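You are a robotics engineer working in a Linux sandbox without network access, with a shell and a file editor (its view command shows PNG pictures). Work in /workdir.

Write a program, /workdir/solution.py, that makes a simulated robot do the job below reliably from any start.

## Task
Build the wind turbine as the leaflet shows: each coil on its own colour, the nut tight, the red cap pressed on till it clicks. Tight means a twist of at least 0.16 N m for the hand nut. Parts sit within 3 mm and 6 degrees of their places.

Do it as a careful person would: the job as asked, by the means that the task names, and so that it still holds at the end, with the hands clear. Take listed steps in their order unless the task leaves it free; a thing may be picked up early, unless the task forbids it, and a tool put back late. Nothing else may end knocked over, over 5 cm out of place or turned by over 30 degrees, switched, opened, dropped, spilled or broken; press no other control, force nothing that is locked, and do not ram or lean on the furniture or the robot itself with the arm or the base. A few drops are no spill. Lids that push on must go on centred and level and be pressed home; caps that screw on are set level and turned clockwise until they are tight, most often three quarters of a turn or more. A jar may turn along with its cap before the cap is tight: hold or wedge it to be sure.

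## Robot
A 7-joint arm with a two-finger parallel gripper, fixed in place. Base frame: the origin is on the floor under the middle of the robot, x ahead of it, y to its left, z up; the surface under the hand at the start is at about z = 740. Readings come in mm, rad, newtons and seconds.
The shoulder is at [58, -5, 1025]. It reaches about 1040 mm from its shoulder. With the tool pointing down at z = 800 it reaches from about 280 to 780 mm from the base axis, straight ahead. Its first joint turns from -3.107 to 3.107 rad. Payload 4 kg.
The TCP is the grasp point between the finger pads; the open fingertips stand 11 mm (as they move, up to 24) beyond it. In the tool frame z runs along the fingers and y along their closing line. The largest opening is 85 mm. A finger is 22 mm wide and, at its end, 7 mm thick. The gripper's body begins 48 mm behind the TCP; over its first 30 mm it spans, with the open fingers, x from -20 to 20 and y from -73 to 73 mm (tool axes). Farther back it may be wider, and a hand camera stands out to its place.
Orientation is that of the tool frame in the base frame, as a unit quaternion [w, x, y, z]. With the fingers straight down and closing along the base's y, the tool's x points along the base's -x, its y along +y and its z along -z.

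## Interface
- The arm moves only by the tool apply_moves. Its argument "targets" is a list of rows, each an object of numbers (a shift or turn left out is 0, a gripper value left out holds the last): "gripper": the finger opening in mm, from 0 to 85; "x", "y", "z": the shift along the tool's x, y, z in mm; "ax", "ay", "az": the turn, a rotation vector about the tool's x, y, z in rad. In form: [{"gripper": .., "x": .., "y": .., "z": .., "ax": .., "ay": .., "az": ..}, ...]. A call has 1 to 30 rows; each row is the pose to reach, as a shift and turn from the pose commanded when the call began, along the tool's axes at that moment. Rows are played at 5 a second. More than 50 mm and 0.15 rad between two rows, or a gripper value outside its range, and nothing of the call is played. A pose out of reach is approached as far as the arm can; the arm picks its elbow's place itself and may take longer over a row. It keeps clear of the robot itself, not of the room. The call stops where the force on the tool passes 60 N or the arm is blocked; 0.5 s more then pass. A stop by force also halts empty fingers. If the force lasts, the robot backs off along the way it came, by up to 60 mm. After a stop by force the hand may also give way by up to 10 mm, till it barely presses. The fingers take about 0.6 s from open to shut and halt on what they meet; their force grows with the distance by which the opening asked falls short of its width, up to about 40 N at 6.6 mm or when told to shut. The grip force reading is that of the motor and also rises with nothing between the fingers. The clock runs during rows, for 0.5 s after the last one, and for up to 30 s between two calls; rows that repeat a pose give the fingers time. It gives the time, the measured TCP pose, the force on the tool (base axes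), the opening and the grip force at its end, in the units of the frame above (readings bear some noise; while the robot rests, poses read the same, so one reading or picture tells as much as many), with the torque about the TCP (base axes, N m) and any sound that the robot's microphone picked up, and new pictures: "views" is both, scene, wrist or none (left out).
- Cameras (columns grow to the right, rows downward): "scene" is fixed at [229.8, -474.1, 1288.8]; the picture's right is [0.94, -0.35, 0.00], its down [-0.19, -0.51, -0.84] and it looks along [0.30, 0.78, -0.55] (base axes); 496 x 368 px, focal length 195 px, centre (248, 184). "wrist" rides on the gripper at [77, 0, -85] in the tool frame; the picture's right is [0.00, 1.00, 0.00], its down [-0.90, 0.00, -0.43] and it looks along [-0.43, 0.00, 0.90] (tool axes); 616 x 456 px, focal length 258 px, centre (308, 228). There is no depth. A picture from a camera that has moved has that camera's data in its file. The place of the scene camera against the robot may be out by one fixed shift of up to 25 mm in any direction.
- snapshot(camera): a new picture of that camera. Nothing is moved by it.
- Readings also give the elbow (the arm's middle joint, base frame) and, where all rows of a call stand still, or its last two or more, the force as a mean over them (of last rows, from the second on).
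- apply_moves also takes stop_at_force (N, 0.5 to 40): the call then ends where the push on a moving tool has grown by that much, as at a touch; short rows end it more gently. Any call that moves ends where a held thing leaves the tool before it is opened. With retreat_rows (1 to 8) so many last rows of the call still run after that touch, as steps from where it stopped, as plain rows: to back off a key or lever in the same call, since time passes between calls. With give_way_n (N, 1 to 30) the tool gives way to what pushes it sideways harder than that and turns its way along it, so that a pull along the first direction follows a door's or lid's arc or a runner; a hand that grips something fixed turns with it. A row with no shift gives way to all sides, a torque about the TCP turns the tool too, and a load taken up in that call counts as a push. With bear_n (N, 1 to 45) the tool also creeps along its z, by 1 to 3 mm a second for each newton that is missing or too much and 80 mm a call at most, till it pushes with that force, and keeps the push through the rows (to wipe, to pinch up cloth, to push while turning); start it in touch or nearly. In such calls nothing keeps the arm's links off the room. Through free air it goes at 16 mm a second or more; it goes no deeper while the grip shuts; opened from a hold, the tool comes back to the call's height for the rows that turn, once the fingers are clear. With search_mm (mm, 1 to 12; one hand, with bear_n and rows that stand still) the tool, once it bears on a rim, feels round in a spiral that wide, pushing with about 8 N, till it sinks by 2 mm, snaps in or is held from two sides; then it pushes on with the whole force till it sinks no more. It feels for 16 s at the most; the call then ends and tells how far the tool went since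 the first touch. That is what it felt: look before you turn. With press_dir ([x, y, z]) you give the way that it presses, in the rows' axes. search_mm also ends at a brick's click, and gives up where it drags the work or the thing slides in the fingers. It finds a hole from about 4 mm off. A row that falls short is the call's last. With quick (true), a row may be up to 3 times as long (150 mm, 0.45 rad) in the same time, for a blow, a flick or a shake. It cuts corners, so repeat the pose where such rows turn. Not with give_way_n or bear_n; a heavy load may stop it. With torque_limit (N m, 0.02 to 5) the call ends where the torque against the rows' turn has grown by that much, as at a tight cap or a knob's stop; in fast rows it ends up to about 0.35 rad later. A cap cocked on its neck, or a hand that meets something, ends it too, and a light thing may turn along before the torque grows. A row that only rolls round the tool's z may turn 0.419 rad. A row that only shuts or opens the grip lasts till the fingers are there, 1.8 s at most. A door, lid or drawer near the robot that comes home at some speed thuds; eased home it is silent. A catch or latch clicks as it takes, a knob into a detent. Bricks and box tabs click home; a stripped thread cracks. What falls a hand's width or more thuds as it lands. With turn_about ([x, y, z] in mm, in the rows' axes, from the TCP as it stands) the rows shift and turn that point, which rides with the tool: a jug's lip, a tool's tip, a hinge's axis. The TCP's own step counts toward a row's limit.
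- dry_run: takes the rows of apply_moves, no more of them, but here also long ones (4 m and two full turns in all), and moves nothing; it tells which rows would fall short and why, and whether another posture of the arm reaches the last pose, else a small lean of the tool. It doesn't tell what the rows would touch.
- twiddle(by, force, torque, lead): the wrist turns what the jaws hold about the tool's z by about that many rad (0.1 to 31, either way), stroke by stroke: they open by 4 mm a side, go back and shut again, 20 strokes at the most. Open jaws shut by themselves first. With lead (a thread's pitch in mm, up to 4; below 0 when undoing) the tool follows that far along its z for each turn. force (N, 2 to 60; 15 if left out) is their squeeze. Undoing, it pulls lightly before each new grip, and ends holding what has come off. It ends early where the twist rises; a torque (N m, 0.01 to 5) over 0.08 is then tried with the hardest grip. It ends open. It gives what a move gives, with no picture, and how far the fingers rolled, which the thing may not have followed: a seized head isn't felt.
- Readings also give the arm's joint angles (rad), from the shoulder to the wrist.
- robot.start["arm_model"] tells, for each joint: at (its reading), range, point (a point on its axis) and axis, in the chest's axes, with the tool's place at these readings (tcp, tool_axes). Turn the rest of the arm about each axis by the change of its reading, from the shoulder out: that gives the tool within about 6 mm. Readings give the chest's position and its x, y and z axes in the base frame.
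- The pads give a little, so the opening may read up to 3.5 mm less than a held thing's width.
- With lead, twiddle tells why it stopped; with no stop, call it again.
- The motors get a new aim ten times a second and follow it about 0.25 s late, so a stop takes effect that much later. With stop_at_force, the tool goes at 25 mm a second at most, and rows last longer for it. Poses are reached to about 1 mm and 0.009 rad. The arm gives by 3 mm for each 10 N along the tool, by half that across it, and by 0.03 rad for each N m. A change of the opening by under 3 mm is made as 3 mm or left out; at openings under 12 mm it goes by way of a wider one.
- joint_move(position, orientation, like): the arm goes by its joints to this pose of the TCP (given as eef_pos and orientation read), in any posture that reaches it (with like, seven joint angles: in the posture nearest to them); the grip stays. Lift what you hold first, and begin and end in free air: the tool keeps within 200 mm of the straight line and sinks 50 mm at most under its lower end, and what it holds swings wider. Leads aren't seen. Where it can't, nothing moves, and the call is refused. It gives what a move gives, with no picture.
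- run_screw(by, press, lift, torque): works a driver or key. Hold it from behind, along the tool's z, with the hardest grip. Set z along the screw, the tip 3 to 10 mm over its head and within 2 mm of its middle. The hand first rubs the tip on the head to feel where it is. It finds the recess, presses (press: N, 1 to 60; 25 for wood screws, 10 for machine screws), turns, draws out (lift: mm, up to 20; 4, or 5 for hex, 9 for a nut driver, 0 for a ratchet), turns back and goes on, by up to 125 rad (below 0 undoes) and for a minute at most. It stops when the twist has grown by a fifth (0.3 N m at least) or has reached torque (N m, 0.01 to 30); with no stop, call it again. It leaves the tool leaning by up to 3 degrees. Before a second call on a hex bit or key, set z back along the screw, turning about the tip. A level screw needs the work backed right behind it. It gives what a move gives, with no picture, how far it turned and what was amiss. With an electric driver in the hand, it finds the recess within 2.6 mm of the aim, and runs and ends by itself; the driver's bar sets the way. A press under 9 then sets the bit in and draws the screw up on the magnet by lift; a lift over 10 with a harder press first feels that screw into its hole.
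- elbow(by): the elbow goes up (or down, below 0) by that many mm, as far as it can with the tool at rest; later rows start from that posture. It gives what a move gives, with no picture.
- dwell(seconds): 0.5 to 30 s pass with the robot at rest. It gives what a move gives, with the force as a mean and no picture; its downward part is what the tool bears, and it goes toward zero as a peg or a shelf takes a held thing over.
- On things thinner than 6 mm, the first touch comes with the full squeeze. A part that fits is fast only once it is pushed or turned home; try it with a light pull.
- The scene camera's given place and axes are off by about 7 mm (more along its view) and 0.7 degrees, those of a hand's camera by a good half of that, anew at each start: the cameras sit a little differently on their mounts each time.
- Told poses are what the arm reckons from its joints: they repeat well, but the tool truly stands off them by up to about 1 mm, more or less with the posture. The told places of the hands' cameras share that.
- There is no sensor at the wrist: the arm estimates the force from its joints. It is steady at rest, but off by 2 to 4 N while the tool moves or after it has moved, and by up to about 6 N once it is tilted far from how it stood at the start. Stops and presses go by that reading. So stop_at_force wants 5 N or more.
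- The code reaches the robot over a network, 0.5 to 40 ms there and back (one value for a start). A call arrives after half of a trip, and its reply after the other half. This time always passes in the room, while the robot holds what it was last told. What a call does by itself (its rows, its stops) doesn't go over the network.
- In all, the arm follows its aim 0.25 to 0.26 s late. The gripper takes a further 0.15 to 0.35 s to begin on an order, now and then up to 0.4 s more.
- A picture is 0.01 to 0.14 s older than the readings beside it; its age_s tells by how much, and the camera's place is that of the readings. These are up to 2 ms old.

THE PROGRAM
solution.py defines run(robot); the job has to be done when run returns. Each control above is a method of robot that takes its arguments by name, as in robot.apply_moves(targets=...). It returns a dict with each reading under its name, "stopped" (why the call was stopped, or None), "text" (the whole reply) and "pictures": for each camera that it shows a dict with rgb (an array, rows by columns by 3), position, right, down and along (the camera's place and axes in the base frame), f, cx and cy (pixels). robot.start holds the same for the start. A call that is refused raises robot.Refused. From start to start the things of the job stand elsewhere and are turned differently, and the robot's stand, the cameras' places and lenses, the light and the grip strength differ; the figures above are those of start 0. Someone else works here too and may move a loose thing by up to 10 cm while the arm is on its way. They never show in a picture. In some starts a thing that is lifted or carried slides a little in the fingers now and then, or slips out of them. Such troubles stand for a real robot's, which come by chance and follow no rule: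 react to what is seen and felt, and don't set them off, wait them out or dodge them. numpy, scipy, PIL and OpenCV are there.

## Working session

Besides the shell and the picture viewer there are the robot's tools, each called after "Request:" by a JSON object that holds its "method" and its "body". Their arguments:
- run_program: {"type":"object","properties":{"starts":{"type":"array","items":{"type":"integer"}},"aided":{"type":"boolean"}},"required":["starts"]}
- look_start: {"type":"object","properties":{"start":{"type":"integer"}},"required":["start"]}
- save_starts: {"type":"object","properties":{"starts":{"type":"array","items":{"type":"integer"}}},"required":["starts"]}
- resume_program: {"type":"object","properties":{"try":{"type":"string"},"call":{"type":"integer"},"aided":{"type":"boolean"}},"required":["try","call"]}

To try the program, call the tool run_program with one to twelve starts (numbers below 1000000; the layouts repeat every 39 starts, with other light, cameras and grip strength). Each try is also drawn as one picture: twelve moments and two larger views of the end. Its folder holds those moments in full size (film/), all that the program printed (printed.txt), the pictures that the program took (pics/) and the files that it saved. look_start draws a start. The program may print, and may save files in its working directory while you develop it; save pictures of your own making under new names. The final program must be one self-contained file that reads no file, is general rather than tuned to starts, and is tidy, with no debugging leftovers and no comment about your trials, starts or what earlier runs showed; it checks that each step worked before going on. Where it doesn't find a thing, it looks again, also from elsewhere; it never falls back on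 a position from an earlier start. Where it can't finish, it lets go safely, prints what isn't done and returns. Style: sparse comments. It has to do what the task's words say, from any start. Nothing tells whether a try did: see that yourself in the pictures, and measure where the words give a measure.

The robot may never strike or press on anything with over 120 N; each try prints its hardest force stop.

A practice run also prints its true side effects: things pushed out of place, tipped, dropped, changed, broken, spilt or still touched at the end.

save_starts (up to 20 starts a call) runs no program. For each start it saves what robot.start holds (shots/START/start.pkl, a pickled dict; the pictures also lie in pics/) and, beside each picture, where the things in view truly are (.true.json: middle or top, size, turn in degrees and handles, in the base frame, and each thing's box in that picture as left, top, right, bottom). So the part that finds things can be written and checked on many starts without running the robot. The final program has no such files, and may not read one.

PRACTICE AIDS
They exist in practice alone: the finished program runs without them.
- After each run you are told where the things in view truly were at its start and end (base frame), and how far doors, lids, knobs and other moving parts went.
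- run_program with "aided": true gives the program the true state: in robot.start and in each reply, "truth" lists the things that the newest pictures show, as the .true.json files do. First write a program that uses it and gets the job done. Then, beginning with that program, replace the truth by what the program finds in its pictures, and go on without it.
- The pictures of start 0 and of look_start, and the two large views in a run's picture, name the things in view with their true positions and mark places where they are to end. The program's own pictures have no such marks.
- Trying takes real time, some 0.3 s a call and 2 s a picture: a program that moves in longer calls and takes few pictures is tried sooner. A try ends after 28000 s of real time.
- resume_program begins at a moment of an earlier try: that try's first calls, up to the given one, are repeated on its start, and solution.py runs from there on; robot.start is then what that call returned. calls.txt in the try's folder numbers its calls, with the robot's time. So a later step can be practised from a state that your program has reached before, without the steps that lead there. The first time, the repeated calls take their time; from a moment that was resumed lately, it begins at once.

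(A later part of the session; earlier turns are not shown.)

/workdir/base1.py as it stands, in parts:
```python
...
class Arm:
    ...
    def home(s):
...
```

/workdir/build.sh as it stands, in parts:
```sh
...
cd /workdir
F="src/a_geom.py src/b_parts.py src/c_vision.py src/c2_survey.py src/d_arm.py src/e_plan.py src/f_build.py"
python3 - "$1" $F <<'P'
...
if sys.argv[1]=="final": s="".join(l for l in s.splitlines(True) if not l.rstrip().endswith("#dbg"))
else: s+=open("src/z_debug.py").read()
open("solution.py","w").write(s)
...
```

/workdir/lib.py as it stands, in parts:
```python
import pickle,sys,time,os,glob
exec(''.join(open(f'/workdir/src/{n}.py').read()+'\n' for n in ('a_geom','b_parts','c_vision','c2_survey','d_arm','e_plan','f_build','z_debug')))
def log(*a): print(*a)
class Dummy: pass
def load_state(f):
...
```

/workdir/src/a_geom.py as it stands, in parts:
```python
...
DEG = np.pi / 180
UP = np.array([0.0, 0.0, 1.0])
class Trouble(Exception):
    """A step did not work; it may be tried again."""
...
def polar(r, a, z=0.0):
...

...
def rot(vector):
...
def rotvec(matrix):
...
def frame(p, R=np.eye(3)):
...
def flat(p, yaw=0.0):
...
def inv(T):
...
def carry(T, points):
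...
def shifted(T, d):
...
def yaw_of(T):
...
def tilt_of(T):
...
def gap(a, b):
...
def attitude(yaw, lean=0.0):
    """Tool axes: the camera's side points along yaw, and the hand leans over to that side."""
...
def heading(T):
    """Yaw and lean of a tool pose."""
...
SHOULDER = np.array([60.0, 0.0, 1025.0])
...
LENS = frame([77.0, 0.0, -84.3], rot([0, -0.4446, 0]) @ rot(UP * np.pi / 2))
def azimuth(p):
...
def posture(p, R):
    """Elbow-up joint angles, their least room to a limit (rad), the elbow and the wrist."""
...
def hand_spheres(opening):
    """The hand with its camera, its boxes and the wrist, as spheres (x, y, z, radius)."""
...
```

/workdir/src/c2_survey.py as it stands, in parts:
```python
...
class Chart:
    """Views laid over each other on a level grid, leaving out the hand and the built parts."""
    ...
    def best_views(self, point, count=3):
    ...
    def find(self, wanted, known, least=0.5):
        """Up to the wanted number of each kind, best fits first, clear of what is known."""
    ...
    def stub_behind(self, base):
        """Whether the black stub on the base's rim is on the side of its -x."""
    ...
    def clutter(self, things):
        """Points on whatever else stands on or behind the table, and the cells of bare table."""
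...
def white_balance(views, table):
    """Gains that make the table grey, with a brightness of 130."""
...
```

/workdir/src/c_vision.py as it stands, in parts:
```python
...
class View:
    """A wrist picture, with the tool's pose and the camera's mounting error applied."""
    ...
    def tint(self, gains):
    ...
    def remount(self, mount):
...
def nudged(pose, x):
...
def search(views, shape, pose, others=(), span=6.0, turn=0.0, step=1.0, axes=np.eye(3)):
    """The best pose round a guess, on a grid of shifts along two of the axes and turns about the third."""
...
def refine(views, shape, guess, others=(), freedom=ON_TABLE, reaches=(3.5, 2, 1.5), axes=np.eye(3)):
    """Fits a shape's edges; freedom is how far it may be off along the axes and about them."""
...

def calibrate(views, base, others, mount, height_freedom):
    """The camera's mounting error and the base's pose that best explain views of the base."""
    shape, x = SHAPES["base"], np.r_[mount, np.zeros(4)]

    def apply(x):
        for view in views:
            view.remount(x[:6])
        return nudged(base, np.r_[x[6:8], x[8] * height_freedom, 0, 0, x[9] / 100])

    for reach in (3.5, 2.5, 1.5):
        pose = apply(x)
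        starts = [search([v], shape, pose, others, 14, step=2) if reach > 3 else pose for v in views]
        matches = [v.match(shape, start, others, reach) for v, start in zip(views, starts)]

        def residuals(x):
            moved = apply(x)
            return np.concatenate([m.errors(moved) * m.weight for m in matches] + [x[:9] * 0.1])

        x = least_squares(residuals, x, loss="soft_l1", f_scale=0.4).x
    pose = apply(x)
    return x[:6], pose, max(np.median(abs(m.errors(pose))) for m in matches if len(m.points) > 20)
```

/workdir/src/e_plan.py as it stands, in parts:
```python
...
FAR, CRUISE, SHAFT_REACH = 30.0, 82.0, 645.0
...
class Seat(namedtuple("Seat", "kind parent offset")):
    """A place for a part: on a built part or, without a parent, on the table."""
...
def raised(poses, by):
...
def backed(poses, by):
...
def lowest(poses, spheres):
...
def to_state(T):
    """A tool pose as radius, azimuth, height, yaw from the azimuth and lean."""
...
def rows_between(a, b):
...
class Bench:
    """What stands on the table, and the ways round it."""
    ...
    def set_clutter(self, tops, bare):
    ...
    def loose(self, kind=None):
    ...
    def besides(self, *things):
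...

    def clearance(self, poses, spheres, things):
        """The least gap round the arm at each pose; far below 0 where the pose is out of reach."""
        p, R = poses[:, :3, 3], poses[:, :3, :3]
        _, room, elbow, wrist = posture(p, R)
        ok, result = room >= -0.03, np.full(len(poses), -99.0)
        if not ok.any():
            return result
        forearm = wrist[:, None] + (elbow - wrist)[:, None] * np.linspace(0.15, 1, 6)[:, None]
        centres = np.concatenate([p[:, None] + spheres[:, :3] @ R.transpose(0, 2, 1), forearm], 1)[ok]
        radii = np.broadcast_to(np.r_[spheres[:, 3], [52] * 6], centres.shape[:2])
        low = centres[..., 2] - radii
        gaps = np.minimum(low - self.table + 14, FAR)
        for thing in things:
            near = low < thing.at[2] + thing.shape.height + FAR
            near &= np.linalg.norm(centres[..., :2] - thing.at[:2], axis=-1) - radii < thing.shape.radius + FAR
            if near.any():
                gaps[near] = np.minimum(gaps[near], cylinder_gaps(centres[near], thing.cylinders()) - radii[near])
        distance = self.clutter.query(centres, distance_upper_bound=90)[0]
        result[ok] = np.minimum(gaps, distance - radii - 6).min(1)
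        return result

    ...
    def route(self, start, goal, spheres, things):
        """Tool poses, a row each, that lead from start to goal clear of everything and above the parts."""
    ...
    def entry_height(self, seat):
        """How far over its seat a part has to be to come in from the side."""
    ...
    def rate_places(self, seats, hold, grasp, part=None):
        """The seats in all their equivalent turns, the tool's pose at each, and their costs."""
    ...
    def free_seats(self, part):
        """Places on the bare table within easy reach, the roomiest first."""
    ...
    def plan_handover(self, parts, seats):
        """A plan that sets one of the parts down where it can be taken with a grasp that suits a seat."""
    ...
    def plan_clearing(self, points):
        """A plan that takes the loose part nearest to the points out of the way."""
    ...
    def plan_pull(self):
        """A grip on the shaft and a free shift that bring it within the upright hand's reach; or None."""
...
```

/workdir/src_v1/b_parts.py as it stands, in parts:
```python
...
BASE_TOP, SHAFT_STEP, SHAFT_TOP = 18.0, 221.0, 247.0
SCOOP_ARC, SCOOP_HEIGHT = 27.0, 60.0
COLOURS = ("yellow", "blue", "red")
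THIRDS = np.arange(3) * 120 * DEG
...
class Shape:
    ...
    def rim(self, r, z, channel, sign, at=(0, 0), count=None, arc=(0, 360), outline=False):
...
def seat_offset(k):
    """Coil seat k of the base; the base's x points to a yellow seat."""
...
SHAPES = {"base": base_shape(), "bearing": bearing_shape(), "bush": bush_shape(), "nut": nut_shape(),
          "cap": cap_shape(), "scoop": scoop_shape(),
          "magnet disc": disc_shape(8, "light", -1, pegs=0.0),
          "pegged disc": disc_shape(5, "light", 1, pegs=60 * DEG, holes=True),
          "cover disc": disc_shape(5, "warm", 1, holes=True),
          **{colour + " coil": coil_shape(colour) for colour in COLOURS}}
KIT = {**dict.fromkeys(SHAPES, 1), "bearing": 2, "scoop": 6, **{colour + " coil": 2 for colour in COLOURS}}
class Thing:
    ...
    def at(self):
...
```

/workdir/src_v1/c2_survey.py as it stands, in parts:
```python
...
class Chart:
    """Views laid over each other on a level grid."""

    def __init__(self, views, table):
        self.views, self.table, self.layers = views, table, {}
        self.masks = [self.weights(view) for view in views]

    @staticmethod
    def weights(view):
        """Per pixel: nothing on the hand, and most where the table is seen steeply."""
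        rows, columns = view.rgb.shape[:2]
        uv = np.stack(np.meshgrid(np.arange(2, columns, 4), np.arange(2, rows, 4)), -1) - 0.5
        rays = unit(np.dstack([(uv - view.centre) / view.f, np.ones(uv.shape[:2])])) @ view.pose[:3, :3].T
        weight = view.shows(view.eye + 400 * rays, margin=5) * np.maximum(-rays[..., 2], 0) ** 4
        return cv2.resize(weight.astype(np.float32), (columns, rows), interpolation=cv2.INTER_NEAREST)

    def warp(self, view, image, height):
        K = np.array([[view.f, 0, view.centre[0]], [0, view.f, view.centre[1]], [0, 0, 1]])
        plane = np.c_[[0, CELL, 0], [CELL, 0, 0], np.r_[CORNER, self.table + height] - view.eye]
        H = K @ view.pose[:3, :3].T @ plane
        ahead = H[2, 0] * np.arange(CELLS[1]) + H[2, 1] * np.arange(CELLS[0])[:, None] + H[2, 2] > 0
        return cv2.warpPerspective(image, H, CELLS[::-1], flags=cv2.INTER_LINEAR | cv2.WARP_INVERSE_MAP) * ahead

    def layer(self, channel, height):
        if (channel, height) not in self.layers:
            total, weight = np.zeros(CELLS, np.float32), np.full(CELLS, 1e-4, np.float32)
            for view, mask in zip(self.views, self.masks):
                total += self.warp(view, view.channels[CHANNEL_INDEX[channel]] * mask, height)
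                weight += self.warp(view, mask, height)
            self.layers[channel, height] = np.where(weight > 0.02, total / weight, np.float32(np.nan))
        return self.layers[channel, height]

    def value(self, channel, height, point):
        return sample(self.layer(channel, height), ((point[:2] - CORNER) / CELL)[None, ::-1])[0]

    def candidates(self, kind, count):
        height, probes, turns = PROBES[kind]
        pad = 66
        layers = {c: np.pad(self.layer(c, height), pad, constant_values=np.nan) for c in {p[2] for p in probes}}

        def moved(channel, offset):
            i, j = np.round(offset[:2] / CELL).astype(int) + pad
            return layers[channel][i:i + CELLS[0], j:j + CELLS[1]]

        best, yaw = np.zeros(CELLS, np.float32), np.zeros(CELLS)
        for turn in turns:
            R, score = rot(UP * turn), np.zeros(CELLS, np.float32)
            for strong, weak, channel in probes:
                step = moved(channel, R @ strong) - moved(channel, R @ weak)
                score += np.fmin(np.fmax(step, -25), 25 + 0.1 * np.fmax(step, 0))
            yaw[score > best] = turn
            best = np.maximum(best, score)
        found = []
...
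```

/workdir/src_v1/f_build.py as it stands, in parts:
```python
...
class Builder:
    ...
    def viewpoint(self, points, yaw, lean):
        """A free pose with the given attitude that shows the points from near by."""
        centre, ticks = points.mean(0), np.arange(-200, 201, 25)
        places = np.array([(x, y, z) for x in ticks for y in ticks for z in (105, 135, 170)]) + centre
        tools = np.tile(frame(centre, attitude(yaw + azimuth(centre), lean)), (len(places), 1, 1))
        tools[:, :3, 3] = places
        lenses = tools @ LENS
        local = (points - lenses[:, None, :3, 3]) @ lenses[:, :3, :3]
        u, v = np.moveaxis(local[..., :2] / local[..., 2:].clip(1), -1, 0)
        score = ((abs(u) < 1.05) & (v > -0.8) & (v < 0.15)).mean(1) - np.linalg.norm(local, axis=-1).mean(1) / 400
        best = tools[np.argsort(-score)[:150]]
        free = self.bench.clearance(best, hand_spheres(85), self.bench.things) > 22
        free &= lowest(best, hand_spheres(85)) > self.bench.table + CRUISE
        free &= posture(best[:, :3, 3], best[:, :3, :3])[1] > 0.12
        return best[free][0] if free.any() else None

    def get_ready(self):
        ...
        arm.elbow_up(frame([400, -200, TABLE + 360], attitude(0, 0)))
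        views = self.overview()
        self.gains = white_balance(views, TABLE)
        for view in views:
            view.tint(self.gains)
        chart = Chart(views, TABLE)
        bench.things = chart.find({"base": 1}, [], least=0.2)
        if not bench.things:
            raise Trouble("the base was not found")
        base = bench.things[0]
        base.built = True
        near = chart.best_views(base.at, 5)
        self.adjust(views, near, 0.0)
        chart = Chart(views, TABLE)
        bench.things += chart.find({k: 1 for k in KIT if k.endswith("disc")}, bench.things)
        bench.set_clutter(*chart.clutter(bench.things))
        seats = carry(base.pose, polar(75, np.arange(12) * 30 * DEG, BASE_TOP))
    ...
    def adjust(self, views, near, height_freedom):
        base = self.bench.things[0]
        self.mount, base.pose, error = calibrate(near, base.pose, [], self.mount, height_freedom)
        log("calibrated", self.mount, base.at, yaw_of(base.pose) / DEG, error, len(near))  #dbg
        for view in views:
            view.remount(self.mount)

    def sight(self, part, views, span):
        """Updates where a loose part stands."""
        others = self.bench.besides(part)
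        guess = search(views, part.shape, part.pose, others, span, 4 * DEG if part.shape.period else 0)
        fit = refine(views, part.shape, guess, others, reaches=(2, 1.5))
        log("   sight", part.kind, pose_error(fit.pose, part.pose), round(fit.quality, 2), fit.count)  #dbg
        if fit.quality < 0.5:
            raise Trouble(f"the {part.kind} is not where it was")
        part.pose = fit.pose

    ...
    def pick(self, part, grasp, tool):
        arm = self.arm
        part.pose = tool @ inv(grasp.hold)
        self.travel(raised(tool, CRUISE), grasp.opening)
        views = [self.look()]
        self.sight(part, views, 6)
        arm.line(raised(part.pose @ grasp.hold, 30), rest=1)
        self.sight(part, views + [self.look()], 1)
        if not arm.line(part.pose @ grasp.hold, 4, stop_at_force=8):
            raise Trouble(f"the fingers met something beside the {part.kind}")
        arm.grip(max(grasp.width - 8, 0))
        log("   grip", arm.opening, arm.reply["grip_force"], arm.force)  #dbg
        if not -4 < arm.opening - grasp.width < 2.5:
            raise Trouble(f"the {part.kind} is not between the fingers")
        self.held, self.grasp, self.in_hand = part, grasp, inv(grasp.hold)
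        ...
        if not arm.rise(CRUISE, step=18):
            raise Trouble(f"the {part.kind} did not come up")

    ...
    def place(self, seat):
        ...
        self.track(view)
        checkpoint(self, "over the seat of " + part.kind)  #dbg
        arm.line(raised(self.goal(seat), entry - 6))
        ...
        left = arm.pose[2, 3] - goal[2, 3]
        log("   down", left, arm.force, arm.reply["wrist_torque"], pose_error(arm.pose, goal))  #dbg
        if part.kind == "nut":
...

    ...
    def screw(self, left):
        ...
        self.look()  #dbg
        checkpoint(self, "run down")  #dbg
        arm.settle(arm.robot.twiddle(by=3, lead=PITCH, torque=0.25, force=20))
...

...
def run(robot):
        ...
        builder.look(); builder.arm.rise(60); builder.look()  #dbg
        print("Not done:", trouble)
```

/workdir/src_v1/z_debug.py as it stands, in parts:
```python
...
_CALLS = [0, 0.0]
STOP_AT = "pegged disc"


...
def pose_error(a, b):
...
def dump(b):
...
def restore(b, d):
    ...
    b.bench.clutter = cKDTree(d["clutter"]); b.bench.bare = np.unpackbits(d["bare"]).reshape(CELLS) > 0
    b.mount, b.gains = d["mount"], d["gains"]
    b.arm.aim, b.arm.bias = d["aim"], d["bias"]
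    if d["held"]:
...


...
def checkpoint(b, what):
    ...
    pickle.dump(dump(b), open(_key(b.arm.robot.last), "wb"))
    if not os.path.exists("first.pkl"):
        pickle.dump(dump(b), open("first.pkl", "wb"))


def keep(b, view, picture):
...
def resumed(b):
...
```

```bash
cd /workdir; cat > src/d_arm.py <<'E'
# ---------------------------------------------------------------- moving

GIVE = 0.3  # mm per newton along the tool


class Arm:
    """Moves the tool to poses in the base frame and keeps track of the commanded one."""

    def __init__(self, robot):
        self.robot, self.bias, self.heard = robot, np.eye(4), ""
        self.note(robot.start)
        self.aim = self.pose.copy()

    def note(self, reply):
        w, x, y, z = reply["orientation"]
        self.reply, self.opening = reply, reply["grip_width"]
        self.force = np.array(reply["ft_force"])
        self.heard += str(reply.get("heard") or "")
        if reply.get("heard"):  #dbg
            log("HEARD", reply["heard"])  #dbg
        self.pose = frame(reply["eef_pos"] + self.bias[:3, 3],
                          self.bias[:3, :3] @ Rotation.from_quat([x, y, z, w]).as_matrix())

    def settle(self, reply, aim=None):
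        self.note(reply)
        short = bool(reply["stopped"]) or "out of reach" in reply["text"]
        if short:  #dbg
            log("SHORT", reply["stopped"] or reply["text"][-200:].replace("\n", " | "))  #dbg
        if aim is None or short:
            self.aim = self.pose.copy()
        else:
            # The arm lands with some scatter round what was commanded, so small errors count only a little.
            error = np.r_[(self.pose - aim)[:3, 3], rotvec(self.pose[:3, :3] @ aim[:3, :3].T)]
            share = 1.0 if np.linalg.norm(error[:3]) > 2.5 else 0.15
            self.aim = nudged(aim, error * share * (np.linalg.norm(self.force) < 4.5))
        return not short

    def play(self, poses, opening=None, **options):
        """Runs through the poses, a row each; tells whether the last was reached."""
        for start in range(0, len(poses), 30):
            chunk, rows = poses[start:start + 30], []
            for pose in chunk:
                step = inv(self.aim) @ pose
                values = np.r_[step[:3, 3], rotvec(step[:3, :3])]
                rows.append(dict(zip(("x", "y", "z", "ax", "ay", "az"), values.tolist())))
                if opening is not None:
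                    rows[-1]["gripper"] = float(opening)
            if not self.settle(self.robot.apply_moves(targets=rows, **options), chunk[-1]):
                return False
        return True

    def line(self, goal, step=25.0, rest=0, **options):
        d, turn = goal[:3, 3] - self.aim[:3, 3], rotvec(goal[:3, :3] @ self.aim[:3, :3].T)
        n = int(max(np.linalg.norm(d) / step, np.linalg.norm(turn) / 0.12)) + 1
        poses = [frame(self.aim[:3, 3] + d * t, rot(turn * t) @ self.aim[:3, :3])
                 for t in np.arange(1, n + 1) / n]
        return self.play(poses + [goal] * rest, **options)

    def rise(self, by, **options):
        return self.line(raised(self.aim, by), **options)

    def grip(self, opening):
        self.play([self.aim] * 3, max(opening, 0))

    def bear(self, force, **options):
        """Presses straight down with a force, then eases off."""
        down = (-self.aim[2, :3]).tolist()
        self.settle(self.robot.apply_moves(targets=[{}] * 6, bear_n=force, press_dir=down, **options))
        log("   bear", force, options, self.pose[:3, 3], self.force, self.reply["text"].split("chest axes")[1][55:].replace("\n", " | "))  #dbg
        rest, self.aim = self.aim, raised(self.aim, -GIVE * max(self.force[2], 0))
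        self.line(rest)

    def roll(self, by, opening, sink=0.0, **options):
        """Sets the grip, then turns about the tool's z; tells how far, and whether all the way."""
        start, before = raised(self.aim, -sink), to_state(self.aim)[3]
        n = int(abs(by) / 0.41) + 1
        done = self.play([self.aim] + [start @ flat([0, 0, 0], by * k / n) for k in range(not sink, n + 1)],
                         opening, **options)
        log("   roll", round(by, 2), done, round(before - to_state(self.pose)[3], 2), self.pose[:3, 3], self.force, self.reply["wrist_torque"], self.opening)  #dbg
        return before - to_state(self.pose)[3], done

    def elbow_up(self, goal):
        """Goes to a pose by the joints, in the posture that the planning assumes."""
        x, y, z, w = Rotation.from_matrix(goal[:3, :3]).as_quat().tolist()
        like = posture(goal[:3, 3], goal[:3, :3])[0].tolist()
        self.settle(self.robot.joint_move(position=goal[:3, 3].tolist(), orientation=[w, x, y, z], like=like))

    def mind_elbow(self):
        if self.reply["elbow"][2] < posture(self.aim[:3, 3], self.aim[:3, :3])[2][2] - 14:
            self.note(self.robot.elbow(by=200))

    def picture(self):
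        self.note(self.robot.apply_moves(targets=[{}], views="wrist"))
        return self.reply["pictures"]["wrist"]

    def adopt(self, tool):
        """Learns the readings' offset from a picture's data, which do not have it."""
        log("   pic", pose_error(tool, self.aim), "q", np.round(self.reply["joint angles"], 1), "F", self.force)  #dbg
        error = 0.3 * np.r_[(tool - self.pose)[:3, 3], rotvec(tool[:3, :3] @ self.pose[:3, :3].T)]
        self.bias, self.aim, self.pose = nudged(self.bias, error), nudged(self.aim, error), tool.copy()
E
cat > src/f_scout.py <<'E'
# ---------------------------------------------------------------- getting about and looking

TABLE = 740.0
# Rounds of pictures over the table: the hand's x values, y values, height, yaw and lean.
OVERVIEWS = (((366, 586), (-300, -50, 200, 450), 300, 0, -25),
             ((400, 620), (-380, -150, 80, 310, 520), 290, 0, -20),
             ((390, 500, 640), (-330, -110, 110, 330, 500), 295, 0, -32))


class Scout:
    """Keeps the bench's picture of the table true."""

    def __init__(self, robot):
        self.arm, self.bench = Arm(robot), Bench(TABLE)
        self.mount, self.gains = np.zeros(6), np.ones(3)
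        self.held = self.in_hand = None
        self.calibrated, self.stale, self.doubted, self.rounds = False, True, [], 0

    def travel(self, goal, opening=None):
        self.arm.mind_elbow()
        spheres = hand_spheres(round(max(opening or 0, self.arm.opening)))
        if self.held:
            hull = self.held.shape.spheres()
            spheres = np.vstack([spheres, np.c_[carry(self.in_hand, hull[:, :3]), hull[:, 3]]])
        poses = self.bench.route(self.arm.aim, goal, spheres, self.bench.besides(self.held))
        log("travel", len(poses), "rows to", to_state(goal) / [1, DEG, 1, DEG, DEG])  #dbg
        if not self.arm.play(poses, opening):
            raise Trouble(self.arm.reply["stopped"] or "the arm fell short on its way")

    def picture(self):
        picture = self.arm.picture()
        view = View(picture, self.arm.opening, self.mount, self.gains)
        self.arm.adopt(view.tool)
        if self.held:
            self.held.pose = view.tool @ self.in_hand
        keep(self, view, picture)  #dbg
        return view

    def look(self):
        """Takes a picture, and notes if something in it is no longer where it was."""
        view, bench = self.picture(), self.bench
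        for thing in bench.loose() + [bench.plate()]:
            if thing is self.held or gap(thing.at, view.eye) > 300 or any(gap(thing.at, p) < 5 for p in self.doubted):
                continue
            match = view.match(thing.shape, thing.pose, bench.besides(thing), 3)
            if match.visible >= 25 and match.weight.sum() < 0.25 * match.visible:
                log("DOUBT", thing.kind, thing.at, match.visible, match.weight.sum())  #dbg
                self.doubted.append(thing.at)
                self.stale = True
        return view

    def overview(self):
        columns, rows, height, yaw, lean = OVERVIEWS[self.rounds % len(OVERVIEWS)]
        self.rounds += 1
        views = []
        for k, x in enumerate(columns):
            for y in rows[::-1] if k % 2 else rows:
                tool = frame([x, y, self.bench.table + height], attitude(yaw * DEG, lean * DEG))
                if self.bench.clearance(tool[None], hand_spheres(85), self.bench.things)[0] > 12:
                    self.travel(tool, 85)
                    views.append(self.picture())
        return views

    def viewpoint(self, points, yaw, lean):
        """A free pose with the given attitude that shows the points from near by."""
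        centre, ticks = points.mean(0), np.arange(-200, 201, 25)
        places = np.array([(x, y, z) for x in ticks for y in ticks for z in (105, 135, 170)]) + centre
        tools = np.tile(frame(centre, attitude(yaw + azimuth(centre), lean)), (len(places), 1, 1))
        tools[:, :3, 3] = places
        lenses = tools @ LENS
        local = (points - lenses[:, None, :3, 3]) @ lenses[:, :3, :3]
        u, v = np.moveaxis(local[..., :2] / local[..., 2:].clip(1), -1, 0)
        score = ((abs(u) < 1.05) & (v > -0.8) & (v < 0.15)).mean(1) - np.linalg.norm(local, axis=-1).mean(1) / 400
        best = tools[np.argsort(-score)[:150]]
        free = self.bench.clearance(best, hand_spheres(85), self.bench.things) > 22
        free &= lowest(best, hand_spheres(85)) > self.bench.table + CRUISE
        free &= posture(best[:, :3, 3], best[:, :3, :3])[1] > 0.12
        return best[free][0] if free.any() else None

    def close_views(self, points, attitudes):
        views = []
        for yaw, lean in attitudes:
            tool = self.viewpoint(points, yaw * DEG, lean * DEG)
            if tool is not None:
                self.travel(tool, 85)
                views.append(self.picture())
        return views

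    def unfold(self):
        arm = self.arm
        arm.rise(TABLE + 340 - arm.aim[2, 3])
        arm.line(frame(SHOULDER + polar(370, azimuth(arm.aim[:3, 3]), 85), arm.aim[:3, :3]))
        arm.elbow_up(frame([400, -200, TABLE + 360], attitude(0, 0)))

    def learn_camera(self, views):
        """Finds the base, and from its coloured seats how the camera sits and how high the table is."""
        bench = self.bench
        gains = white_balance(views, TABLE)
        self.gains = self.gains * gains
        for view in views:
            view.tint(gains)
        chart = Chart(views, TABLE)
        bench.things = chart.find({"base": 1}, [], least=0.2)
        if not bench.things:
            raise Trouble("the base was not found")
        base = bench.things[0]
        base.built = True
        near = chart.best_views(base.at, 5)
        self.adjust(views, near, 0.0)
        chart = Chart(views, TABLE)
        bench.things += chart.find({k: 1 for k in KIT if k.endswith("disc")}, bench.things)
        bench.set_clutter(*chart.clutter(bench.things))
        if chart.stub_behind(base):
            base.pose = base.pose @ flat([0, 0, 0], np.pi)
        near += self.close_views(carry(base.pose, polar(75, np.arange(12) * 30 * DEG, BASE_TOP)),
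                                 ((0, -25), (90, 0), (140, 30), (150, 0), (-90, 0), (-140, 30)))
        self.adjust(views + near, near, 1.0)
        bench.table, self.calibrated = base.at[2], True

    def adjust(self, views, near, height_freedom):
        base = self.bench.things[0]
        mount, base.pose, error = calibrate(near, base.pose, self.mount, height_freedom)
        log("calibrated", mount, base.at, yaw_of(base.pose) / DEG, error, len(near))  #dbg
        if error > 0.8:
            raise Trouble("the pictures of the base do not agree")
        self.mount = mount
        for view in views:
            view.remount(mount)

    def survey(self):
        """Looks over the whole table and lists the loose parts afresh."""
        bench, views = self.bench, self.overview()
        if self.calibrated:
            self.find_stack(views)
        else:
            self.learn_camera(views)
        stack = bench.stack()
        chart = Chart(views, bench.table, stack[1:])
        bench.things = stack + chart.find(bench.missing(stack), stack)
        bench.set_clutter(*chart.clutter(bench.things))
        self.stale = False
        log("SURVEY missing", {k: n for k, n in bench.missing(bench.things).items() if n})  #dbg
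        for t in bench.loose():  #dbg
            log("   found", t.kind, t.at, round(yaw_of(t.pose) / DEG, 1), round(getattr(t, "merit", 0), 2))  #dbg
        return views

    def find_stack(self, views):
        plate = self.bench.plate()
        near = Chart(views, plate.at[2]).best_views(plate.at)
        for span, step in ((0, 1), (8, 1.5), (110, 2.5)):
            if self.track(near, span, step):
                return
        raise Trouble("the base was not found again")

    def track(self, views, span=0, step=1.0):
        """Updates where the stack stands, from its top plate; None if too little of that is in view."""
        plate = self.bench.plate()
        others, guess = self.bench.besides(plate), plate.pose
        if span:
            guess = search(views, plate.shape, guess, others if span < 20 else (), span, 10 * DEG, step)
        fit = refine(views, plate.shape, guess, others if span < 20 else (), (2, 2, 1, 0, 0, 0.05))
        log("   track", plate.kind, pose_error(fit.pose, plate.pose), round(fit.quality, 2), fit.count)  #dbg
        if fit.count < 25:
            return None
        if fit.quality > 0.45:
            self.bench.move_stack(fit.pose @ inv(plate.pose))
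        return fit.quality > 0.45

    def sight(self, part, views, span):
        """Updates where a loose part stands."""
        others = self.bench.besides(part)
        guess = search(views, part.shape, part.pose, others, span, 4 * DEG if part.shape.period else 0)
        fit = refine(views, part.shape, guess, others, reaches=(2, 1.5))
        log("   sight", part.kind, pose_error(fit.pose, part.pose), round(fit.quality, 2), fit.count)  #dbg
        if fit.quality < 0.45:
            raise Trouble(f"the {part.kind} is not where it was")
        part.pose = fit.pose

    def seated(self, seat, views, part=None):
        """Whether the pictures show a part in its seat."""
        fit = refine(views, SHAPES[seat.kind], seat.pose, self.bench.besides(part), (2, 2, 1, 0, 0, 0.05))
        log("   placed", seat.kind, pose_error(fit.pose, seat.pose), round(fit.quality, 2), fit.count)  #dbg
        return fit.quality > 0.35 and np.linalg.norm(fit.pose[:3, 3] - seat.pose[:3, 3]) < 2.8
E
cat > src/g_build.py <<'E'
# ---------------------------------------------------------------- building

PITCH, SWING, TIGHT = 1.25, 155 * DEG, 0.25
# How far over its seat a part may come to rest before it is screwed or pressed home.
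STANDOFF = {"nut": 11.0, "cap": 5.0}
# Tries at a seat: a small turn, and whether to feel round for the hole.
TRIES = ((0, False), (0, False), (0, True), (2, True), (-2, True))


class Builder(Scout):
    def __init__(self, robot):
        super().__init__(robot)
        self.grasp, self.faults = None, []

    def holding(self):
        return -3.5 < self.arm.opening - self.grasp.width < 2.5

    def pick(self, plan):
        arm, (part, grasp, tool, _) = self.arm, plan
        part.pose = tool @ inv(grasp.hold)
        self.travel(raised(tool, CRUISE), grasp.opening)
        views = [self.look()]
        if self.stale:
            raise Trouble("something has been moved")
        self.sight(part, views, 6)
        arm.line(raised(part.pose @ grasp.hold, 30), rest=1, step=15)
        self.sight(part, views + [self.look()], 1)
        if not arm.line(part.pose @ grasp.hold, 4, stop_at_force=8):
            arm.rise(CRUISE)
            raise Trouble(f"the fingers met something beside the {part.kind}")
        self.grasp = grasp
        arm.grip(grasp.width - 8)
        log("   grip", arm.opening, arm.reply["grip_force"], arm.force)  #dbg
        if not self.holding():
            arm.grip(grasp.opening)
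            arm.rise(CRUISE)
            raise Trouble(f"the {part.kind} is not between the fingers")
        self.held, self.in_hand = part, inv(grasp.hold)
        view = self.picture()
        fit = refine([view], part.shape, part.pose, self.bench.besides(part), (1, 1, 0.5, 0, 0, 0.05))
        log("   taken", pose_error(inv(view.tool) @ fit.pose, self.in_hand), round(fit.quality, 2), fit.count)  #dbg
        if fit.quality > 0.45:
            self.in_hand = inv(view.tool) @ fit.pose
        if not arm.rise(CRUISE, step=18):
            raise Trouble(f"the {part.kind} did not come up")

    def check_hold(self, view):
        """Makes sure that the part is still held, and measures it anew if it has slid."""
        part = self.held
        if not self.holding():
            raise Trouble(f"the {part.kind} slipped out")
        axes, freedom = rot(UP * heading(view.tool)[0]), (1.5, 0.5, 1.5, 0.01, 0.04, 0.02)
        guess = search([view], part.shape, part.pose, (), 8, 12 * DEG, axes=axes[:, [2, 0, 1]])
        kept, slid = (refine([view], part.shape, pose, (), freedom, axes=axes) for pose in (part.pose, guess))
        fit = slid if slid.quality > kept.quality + 0.15 else kept
        change = inv(part.pose) @ fit.pose
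        moved = max(np.linalg.norm(change[:3, 3]), 30 * np.linalg.norm(rotvec(change[:3, :3])))
        log("   hold", pose_error(inv(view.tool) @ fit.pose, self.in_hand), round(kept.quality, 2), round(slid.quality, 2), fit.count, self.arm.opening, "SLID" * int(moved > 1 and fit.quality > 0.5))  #dbg
        if moved > 1 and fit.quality > 0.5:
            part.pose, self.in_hand = fit.pose, inv(view.tool) @ fit.pose

    def goal(self, seat):
        return seat.pose @ inv(self.in_hand)

    def standoff(self, seat):
        """How far the held part's foot is over its seat."""
        pose = self.arm.pose @ self.in_hand
        return pose[2, 3] - seat.pose[2, 3] + 25 * max(tilt_of(pose) - DEG, 0)

    def line_up(self, seat):
        """Measures the part in the hand, and the stack below it."""
        arm, view = self.arm, self.look()
        self.check_hold(view)
        if not seat.parent:
            return
        if tilt_of(self.in_hand.T @ inv(self.grasp.hold)) > 4 * DEG:
            raise Trouble(f"the {seat.kind} has tilted in the fingers")
        found = self.track([view])
        if found is None and self.standoff(seat) > self.bench.entry_height(seat) - 3:
            arm.line(shifted(arm.aim, polar(50, heading(arm.aim)[0])), rest=1)
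            view = self.look()
            found = self.track([view])
            arm.line(raised(self.goal(seat), self.bench.entry_height(seat)))
        if found is False and not self.track([view], 8):
            raise Trouble("the base has been moved")

    def insert(self, seat):
        """Lowers the held part into a seat, trying again where it meets a rim."""
        arm, entry, limit = self.arm, self.bench.entry_height(seat), STANDOFF.get(seat.kind, 1.6)
        height = entry - 6
        for turn, feel in TRIES:
            self.line_up(seat)
            checkpoint(self, "over the seat of " + seat.kind)  #dbg
            goal = seat.pose @ flat([0, 0, 0], turn * DEG) @ inv(self.in_hand)
            goal = shifted(goal, INJECT(seat, turn, feel))  #dbg
            arm.line(raised(goal, height))
            arm.line(raised(goal, -0.5), 2.5 if height < 50 else 4, stop_at_force=8)
            if feel and self.standoff(seat) > limit:
                arm.bear(8, search_mm=3.5)
                arm.line(raised(arm.aim, -self.standoff(seat) - 0.5), 3, stop_at_force=8)
            log("   down", round(self.standoff(seat), 2), arm.force, pose_error(arm.pose, goal))  #dbg
            self.check_hold(self.picture())
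            if self.standoff(seat) < limit:
                return
            height = min(self.standoff(seat) + 6, entry - 6)
            arm.rise(height + 6 - self.standoff(seat), step=5)
        raise Trouble(f"the {seat.kind} did not go down")

    def place(self, seat):
        arm, part, entry = self.arm, self.held, self.bench.entry_height(seat)
        self.travel(raised(self.goal(seat), entry))
        try:
            self.insert(seat)
        except Trouble:
            arm.rise(max(entry - self.standoff(seat), 0), step=5, stop_at_force=25)
            raise
        if seat.parent and part.kind == "nut":
            self.screw(self.standoff(seat))
        if seat.parent and part.kind == "cap":
            self.press()
        arm.grip(self.grasp.width + 8)
        part.pose, self.held = seat.pose, None
        arm.line(backed(arm.aim, 70) if seat.on_shaft else raised(arm.aim, 50), 15)
        if not self.seated(seat, [self.look()], part):
            self.bench.things.remove(part)
            raise Trouble(f"the {part.kind} is not in its place")
        if seat.parent:
            self.bench.add_to_stack(part)

    def screw(self, left):
        """Runs the nut down in long strokes, then tightens it."""
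        arm, width = self.arm, self.grasp.width
        for _ in range(14):
            by = to_state(arm.aim)[3] + SWING
            angle, done = arm.roll(by, width - 8, PITCH * by / (2 * np.pi), torque_limit=TIGHT)
            left -= PITCH * angle / (2 * np.pi)
            log("   left", left)  #dbg
            if left < (-1.0 if done else 2.5):
                break
            if not done:
                left -= PITCH * arm.roll(-0.6, width - 8)[0] / (2 * np.pi)
            arm.roll(to_state(arm.aim)[3] - SWING, width + 9)
        checkpoint(self, "run down")  #dbg
        for _ in range(3):
            arm.settle(arm.robot.twiddle(by=4, lead=PITCH, torque=TIGHT, force=20))
            log(arm.reply["text"].split("chest axes")[1][55:].replace("\n", " | "), arm.reply["wrist_torque"])  #dbg
            if "rose to the torque" in (arm.reply["stopped"] or ""):
                return
        self.faults.append("the nut may not be tight")

    def press(self):
        """Presses the cap home, with the fingertips on its top if the grip alone does not do it."""
        arm = self.arm
        if "snap" not in arm.heard:
            arm.bear(18)
        if "snap" not in arm.heard:
            arm.grip(self.grasp.width + 8)
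            arm.rise(32, step=10)
            arm.grip(0)
            arm.line(raised(arm.aim, -22), 2.5, stop_at_force=8)
            arm.bear(45)
            arm.rise(8)
        if "snap" not in arm.heard:
            self.faults.append("the cap was not heard to click")

    def pull_base(self):
        """Draws the base nearer by its shaft, since the nut and the cap need the hand upright over it."""
        arm, bench = self.arm, self.bench
        tool, shift = bench.plan_pull()
        log("PULL", shift)  #dbg
        before = bench.things[0].at
        self.travel(backed(tool, 70), 30)
        if not self.track([self.look()], 3) or self.stale:
            raise Trouble("something has been moved")
        tool = shifted(tool, bench.things[0].at - before)
        if arm.line(tool, 5, stop_at_force=8):
            arm.grip(0)
            arm.line(shifted(tool, shift + UP), 4, stop_at_force=30)
            log("   pulled", arm.opening, arm.force, arm.reply["wrist_torque"])  #dbg
            bench.move_stack(frame((arm.pose - tool)[:3, 3] * [1, 1, 0]))
            arm.rise(-1)
            arm.grip(30)
        arm.line(backed(arm.aim, 70), 15)
        if not self.track([self.picture()], 6):
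            raise Trouble("the base is not where it was drawn to")

    def advance(self, seats):
        """Fills one of the seats, or does what is needed first."""
        bench, kind = self.bench, seats[0].kind
        parts, base = bench.loose(kind), bench.things[0]
        if not parts:
            raise Trouble(f"no {kind} was found")
        if gap(base.at, SHOULDER) > SHAFT_REACH and not any(t.kind == "bearing" for t in bench.stack()):
            if bench.plan_pull():
                return self.pull_base()
            plan = bench.plan(parts, seats) if kind != "bearing" else None
            plan = plan or bench.plan_clearing([base.at - polar(90, azimuth(base.at))])
        else:
            plan = bench.plan(parts, seats)
        plan = (plan or bench.plan_handover(parts, seats)
                or bench.plan_clearing([t.at for t in parts] + [seat.pose[:3, 3] for seat in seats]))
        if plan is None:
            raise Trouble(f"there is no way to bring a {kind} to its place")
        self.arm.heard = ""
        self.pick(plan)
        self.place(plan.seat)

    def free_hand(self):
        """Sets a part that is still held down on the table."""
        if self.held and self.holding():
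            seats, tools, costs = self.bench.rate_places(
                self.bench.free_seats(self.held), inv(self.in_hand), self.grasp, self.held)
            costs += 0.1 * rows_between(to_state(self.arm.aim), to_state(tools))
            if not np.isfinite(costs.min()):
                raise Trouble(f"there is no room to set the {self.held.kind} down")
            self.place(seats[costs.argmin()])
        elif self.held:
            self.bench.things.remove(self.held)
            self.held = None

    def take_stock(self):
        """Surveys the table, and looks in the open seats for parts that are not on it."""
        bench, views = self.bench, self.survey()
        for seat in bench.open_seats():
            if bench.missing(bench.things)[seat.kind] and self.seated(seat, Chart(views, 0).best_views(seat.pose[:3, 3])):
                bench.add_to_stack(Thing(seat.kind, seat.pose))

    def build(self):
        """Works through the leaflet; gives up after several rounds in a row that add no part."""
        bench, setbacks, best = self.bench, 0, 0
        if resumed(self):  #dbg
            bench, self.unfold = self.bench, lambda: None  #dbg
        self.unfold()
        while setbacks < 9:
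            try:
                self.free_hand()
                if self.stale:
                    self.take_stock()
                seats = bench.open_seats()
                if not seats:
                    return
                checkpoint(self, "before " + seats[0].kind)  #dbg
                if seats[0].kind == STOP_AT: return  #dbg
                self.advance(seats)
            except (Trouble, self.arm.robot.Refused) as trouble:
                log("TROUBLE", trouble)  #dbg
                self.stale, last = True, trouble
            setbacks, best = (0, len(bench.stack())) if len(bench.stack()) > best else (setbacks + 1, best)
        self.faults.append(f"stopped, since {last}" if self.stale else "stopped without headway")

    def finish(self):
        """Lets go, and takes the hand clear of everything."""
        try:
            self.free_hand()
            self.travel(frame([380, 0, self.bench.table + 330], attitude(0, 0)))
        except (Trouble, self.arm.robot.Refused) as trouble:
            self.faults.append(f"the hand is not parked, since {trouble}")


def run(robot):
    builder = Builder(robot)
    builder.build()
    builder.finish()
    left = [f"{n} x {kind}" for kind, n in builder.bench.missing(builder.bench.stack()).items() if n]
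    if left:
        builder.faults.append("not built in: " + ", ".join(left))
    print("Not done: " + "; ".join(builder.faults) if builder.faults else "The turbine is built.")
E
git mv -k src/f_build.py /dev/null 2>/dev/null; rm -f src/f_build.py
python3 - <<'E'
s=open('src/e_plan.py').read()
s=s.replace('''    def clearance(self''','''    @staticmethod
    def missing(things):
        return {kind: n - sum(t.kind == kind for t in things) for kind, n in KIT.items()}

    def add_to_stack(self, part):
        part.built = True
        self.things = self.besides(part) + [part]

    def move_stack(self, change):
        for thing in self.stack():
            thing.pose = change @ thing.pose

    def open_seats(self):
        """The seats that the leaflet's current step still has to fill."""
        stack, plate = self.stack(), self.plate()
        base, missing = stack[0], self.missing(stack)

        def vacant(seats):
            return [s for s in seats if not any(
                t.kind == s.kind and np.linalg.norm(t.at - s.pose[:3, 3]) < 10 for t in stack)]

        for colour in COLOURS:
            if missing[colour + " coil"]:
                return vacant([Seat(colour + " coil", base, flat(seat_offset(k)))
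                               for k in range(6) if COLOURS[k % 3] == colour])
        if missing["bearing"] == 2:
            return [Seat("bearing", base, flat(UP * 28))]
        if plate is base:
            return [Seat("magnet disc", base, flat(UP * 40, -90 * DEG))]
        if missing["cover disc"]:
            pegs, top = plate.shape.pegs, plate.shape.thickness
            scoops = vacant([Seat("scoop", plate, flat(polar(49, a + pegs, top), a + pegs)) for a in THIRDS])
            above = "pegged disc" if missing["pegged disc"] else "cover disc"
            return scoops or [Seat(above, plate, flat(UP * (top + SCOOP_HEIGHT), pegs))]
        return [Seat(kind, plate, flat(UP * height))
                for kind, height in (("bearing", 23), ("bush", 35), ("nut", 47), ("cap", 63)) if missing[kind]][:1]

    def clearance(self''',1)
open('src/e_plan.py','w').write(s)
s=open('src/c_vision.py').read()
s=s.replace('def calibrate(views, base, others, mount, height_freedom):','def calibrate(views, base, mount, height_freedom):')
s=s.replace('starts = [search([v], shape, pose, others, 14, step=2)','starts = [search([v], shape, pose, (), 14, step=2)').replace('matches = [v.match(shape, start, others, reach)','matches = [v.match(shape, start, (), reach)')
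open('src/c_vision.py','w').write(s)
s=open('src/g_build.py').read()
s=s.replace('tilt_of(self.in_hand.T @ inv(self.grasp.hold))','tilt_of(self.grasp.hold @ self.in_hand)')
open('src/g_build.py','w').write(s)
z=open('src/z_debug.py').read()
z=z.replace('STOP_AT = "pegged disc"\n','STOP_AT = None\nINJECT = lambda seat, turn, feel: np.zeros(3)\n')
z=z.replace('''    b.mount, b.gains = d["mount"], d["gains"]
''','''    b.mount, b.gains, b.calibrated, b.stale = d["mount"], d["gains"], True, False
''')
open('src/z_debug.py','w').write(z)
for f in ('build.sh','lib.py'):
    s=open(f).read()
    s=s.replace('src/f_build.py','src/f_scout.py src/g_build.py').replace("'f_build'","'f_scout','g_build'")
    open(f,'w').write(s)
E
./build.sh
cat > t2.py <<'E'
# planning-only dry run over saved layouts
from lib import *
import builtins
def log(*a): pass
def dry(bench,name):
    t0=time.process_time(); notes=[]; aim=frame([400,0,1040],attitude(0,0)); rows=0; worst=0
    def go(goal,opening,held=None,in_hand=None):
        nonlocal aim,rows
        sp=hand_spheres(round(opening))
        if held: h=held.shape.spheres(); sp=np.vstack([sp,np.c_[carry(in_hand,h[:,:3]),h[:,3]]])
        rows+=len(bench.route(aim,goal,sp,bench.besides(held))); aim=goal
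    for it in range(40):
        seats=bench.open_seats()
        if not seats: break
        kind=seats[0].kind; parts=bench.loose(kind); base=bench.things[0]
        try:
            if gap(base.at,SHOULDER)>SHAFT_REACH and (p:=bench.plan_pull()):
                notes.append(f'pull{np.linalg.norm(p[1]):.0f}@{it}'); go(backed(p[0],70),30); bench.move_stack(frame(p[1])); aim=shifted(aim,p[1]); continue
            plan=bench.plan(parts,seats)
            if not plan: plan=bench.plan_handover(parts,seats); notes.append(f'handover {kind} {[round(gap(t.at,SHOULDER)) for t in parts]} {plan and round(heading(plan.tool)[1]/DEG)}')
            if not plan: plan=bench.plan_clearing([t.at for t in parts]+[s.pose[:3,3] for s in seats]); notes.append(f'clear {plan and plan.part.kind}')
            if not plan: notes.append('FAIL'); break
            part,g,tool,seat=plan
            go(raised(tool,CRUISE),g.opening); go(raised(seat.pose@g.hold,bench.entry_height(seat)),g.width,part,inv(g.hold))
            part.pose=seat.pose; aim=backed(seat.pose@g.hold,70) if seat.on_shaft else raised(seat.pose@g.hold,50)
            if seat.parent: bench.add_to_stack(part)
        except Trouble as e: notes.append(f'FAIL {kind} {e}'); break
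    try: go(frame([380,0,1070],attitude(0,0)),30)
    except Trouble as e: notes.append('park FAIL')
    print(name,len(bench.stack()),'rows',rows,'cpu',round(time.process_time()-t0),notes,flush=True)
for f in sys.argv[1:]:
    if f.endswith('first.pkl'): dry(load_state(f).bench,f.split('/')[1])
    else:
        out,truth=pickle.load(open(f,'rb'))
        vs=[View(c,o,np.zeros(6),np.ones(3)) for c,o in out]; g=white_balance(vs,740)
        for v in vs: v.tint(g)
        ch=Chart(vs,740); base=ch.find({'base':1},[],0.2)[0]; base.built=True
        m,base.pose,e=calibrate(ch.best_views(base.at,5),base.pose,np.zeros(6),0)
        for v in vs: v.remount(m)
        ch=Chart(vs,740); B=Bench(740); B.things=[base]+ch.find(B.missing([base]),[base]); B.set_clutter(*ch.clutter(B.things))
        b=Dummy(); b.bench=B; b.mount=m; b.gains=g; b.arm=Dummy(); b.arm.aim=b.arm.bias=np.eye(4); b.held=None
        pickle.dump(dump(b),open(f.replace('survey','first'),'wb')); dry(B,f.split('/')[1])
E
export OMP_NUM_THREADS=1 OPENBLAS_NUM_THREADS=1; (python3 t2.py runs/016*/first.pkl > v/o1.txt 2>&1 &  python3 t2.py runs/008*/survey.pkl > v/o2.txt 2>&1; wait); cat v/o1.txt v/o2.txt
```

```text
1707 lines
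plan yellow coil None 12.5
plan yellow coil None 12.7
plan blue coil None 10.6
plan blue coil None 10.9
plan red coil None 12.1
plan red coil None 12.3
plan bearing None 11.7
plan magnet disc None 17.8
plan scoop None 5.9
plan scoop None 6.5
plan scoop None 7.4
plan pegged disc None 17.8
plan scoop None 7.8
plan scoop None 7.9
plan scoop None 9.9
plan cover disc None 14.9
plan bearing None 12.0
plan bush None 9.3
plan nut None 8.7
plan cap None inf
plan cap (0, -18, 35, -35, -48, -60) 8.0
plan cap None 7.4
016_start0 21 rows 711 cpu 62 ['handover cap [720] -18']
plan yellow coil None 12.6
plan yellow coil None 12.9
plan blue coil None 12.5
plan blue coil None 12.8
plan red coil None 11.1
plan red coil None 12.6
plan bearing None 11.6
plan magnet disc None 11.7
plan scoop None 7.1
plan scoop None 7.8
plan scoop None 9.5
plan pegged disc None 15.6
plan scoop None 9.6
plan scoop None 10.8
plan scoop None 17.0
plan cover disc None 13.6
plan bearing None 11.8
plan bush None 10.1
plan nut None 5.0
plan cap None 5.5
016_start10 21 rows 738 cpu 41 []
plan yellow coil None 12.6
plan yellow coil None 13.9
plan blue coil None 12.2
plan blue coil None 12.8
plan red coil None 12.5
plan red coil None 13.0
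plan bearing None 11.6
plan magnet disc None 13.1
plan scoop None 5.7
plan scoop None 7.6
plan scoop None 9.1
plan pegged disc None 13.7
plan scoop None 9.0
plan scoop None 10.2
plan scoop None 10.8
plan cover disc None 12.3
plan bearing None 11.9
plan bush None 12.1
plan nut None 4.9
plan cap None 4.5
016_start11 21 rows 741 cpu 53 []
plan yellow coil None 11.5
plan yellow coil None 16.3
plan blue coil None 10.7
plan blue coil None 12.6
plan red coil None 10.5
plan red coil None 10.9
plan bearing None 11.8
plan magnet disc None 15.6
016_start5 8 rows 273 cpu 66 ['FAIL magnet disc no free way for the arm']
plan yellow coil None 12.9
plan yellow coil None 13.5
plan blue coil None 10.8
plan blue coil None 12.8
plan red coil None 12.5
plan red coil None 12.8
plan bearing None 11.7
plan magnet disc None 14.3
plan scoop None 5.9
plan scoop None 7.5
plan scoop None 9.0
plan pegged disc None 15.5
plan scoop None 4.9
plan scoop None 9.3
plan scoop None inf
plan scoop (0, -18, 35, -35, -48, -60) 15.3
plan scoop None 5.3
plan cover disc None 12.3
plan bearing None 12.0
plan bush None 8.7
plan nut None 5.3
plan cap None 8.8
016_start7 21 rows 803 cpu 53 ['handover scoop [769] -18']
plan yellow coil None 11.8
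plan yellow coil None 12.6
plan blue coil None 12.5
plan blue coil None 12.6
plan red coil None 12.5
plan red coil None 12.9
plan bearing None 11.9
plan magnet disc None 13.2
016_start9 8 rows 251 cpu 55 ['FAIL magnet disc no free way for the arm']
plan yellow coil None 12.8
plan yellow coil None 13.6
plan blue coil None 12.2
plan blue coil None 12.7
plan red coil None 10.6
plan red coil None 12.9
plan bearing None 11.7
plan magnet disc None 11.7
plan scoop None 5.8
plan scoop None 6.1
plan scoop None 7.3
plan pegged disc None 11.8
plan scoop None 6.7
plan scoop None 7.7
plan scoop None 10.2
plan cover disc None 13.2
plan bearing None 12.0
plan bush None 8.2
plan nut None inf
plan nut (0, -18, 35, -35, -48, -60) 8.0
plan nut None 5.0
plan cap None 5.9
008_start1 21 rows 855 cpu 59 ['handover nut [724] -18']
plan yellow coil None 10.8
plan yellow coil None 13.0
plan blue coil None 10.9
plan blue coil None 12.7
plan red coil None 10.6
plan red coil None 11.5
plan bearing None 12.3
plan magnet disc None 13.1
plan scoop None 5.6
plan scoop None 7.1
plan scoop None 7.5
plan pegged disc None 17.1
plan scoop None 5.3
plan scoop None 6.5
plan scoop None 8.8
plan cover disc None 16.2
plan bearing None 16.3
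plan bush None 10.5
plan nut None 6.6
plan cap None 7.4
008_start13 21 rows 786 cpu 100 []
plan yellow coil None 10.6
plan yellow coil None 13.3
plan blue coil None 10.8
plan blue coil None 12.6
plan red coil None 12.1
plan red coil None 12.8
plan bearing None 11.6
plan magnet disc None 13.3
plan scoop None 5.4
plan scoop None 5.9
plan scoop None 6.1
plan pegged disc None 14.2
plan scoop None 4.7
plan scoop None 7.5
plan scoop None inf
plan scoop (0, -18, 35, -35, -48, -60) 12.2
plan scoop None 4.7
plan cover disc None 15.2
plan bearing None 11.9
plan bush None 6.2
plan nut None inf
plan nut (0, -18, 35, -35, -48, -60) 12.9
plan nut None 5.6
plan cap None inf
plan cap (0, -18, 35, -35, -48, -60) 9.4
plan cap None 6.3
008_start2 21 rows 804 cpu 79 ['handover scoop [717] -18', 'handover nut [851] -35', 'handover cap [785] -18']
plan yellow coil None 12.5
plan yellow coil None 14.0
plan blue coil None 10.8
plan blue coil None 10.9
plan red coil None 10.5
plan red coil None 11.1
plan bearing None 11.6
plan magnet disc None 17.7
008_start4 8 rows 272 cpu 66 ['FAIL magnet disc no free way for the arm']
plan yellow coil None 11.6
plan yellow coil None 15.6
008_start6 2 rows 113 cpu 11 ['pull25@0', 'FAIL yellow coil no free way for the arm']
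plan yellow coil None 11.0
plan yellow coil None 13.3
plan blue coil None 11.9
plan blue coil None 15.2
plan red coil None 10.5
plan red coil None 21.7
plan bearing None 11.8
plan magnet disc None 18.9
plan scoop None 6.0
plan scoop None 6.3
plan scoop None inf
plan pegged disc (0, -18, 35, -35, -48, -60) 12.0
plan scoop None 9.9
plan pegged disc None inf
plan pegged disc (0, -18, 35, -35, -48, -60) 12.4
plan pegged disc None 12.2
plan scoop None 4.5
plan scoop None 6.6
plan scoop None 10.3
plan cover disc None 16.1
plan bearing None 12.0
plan bush None 11.7
plan nut None 10.6
plan cap None inf
008_start8 20 rows 937 cpu 82 ['handover scoop [487, 428, 502, 457] None', 'clear pegged disc', 'pull80@11', 'handover pegged disc [634] -35', 'handover cap [690] None', 'clear None', 'FAIL']
```

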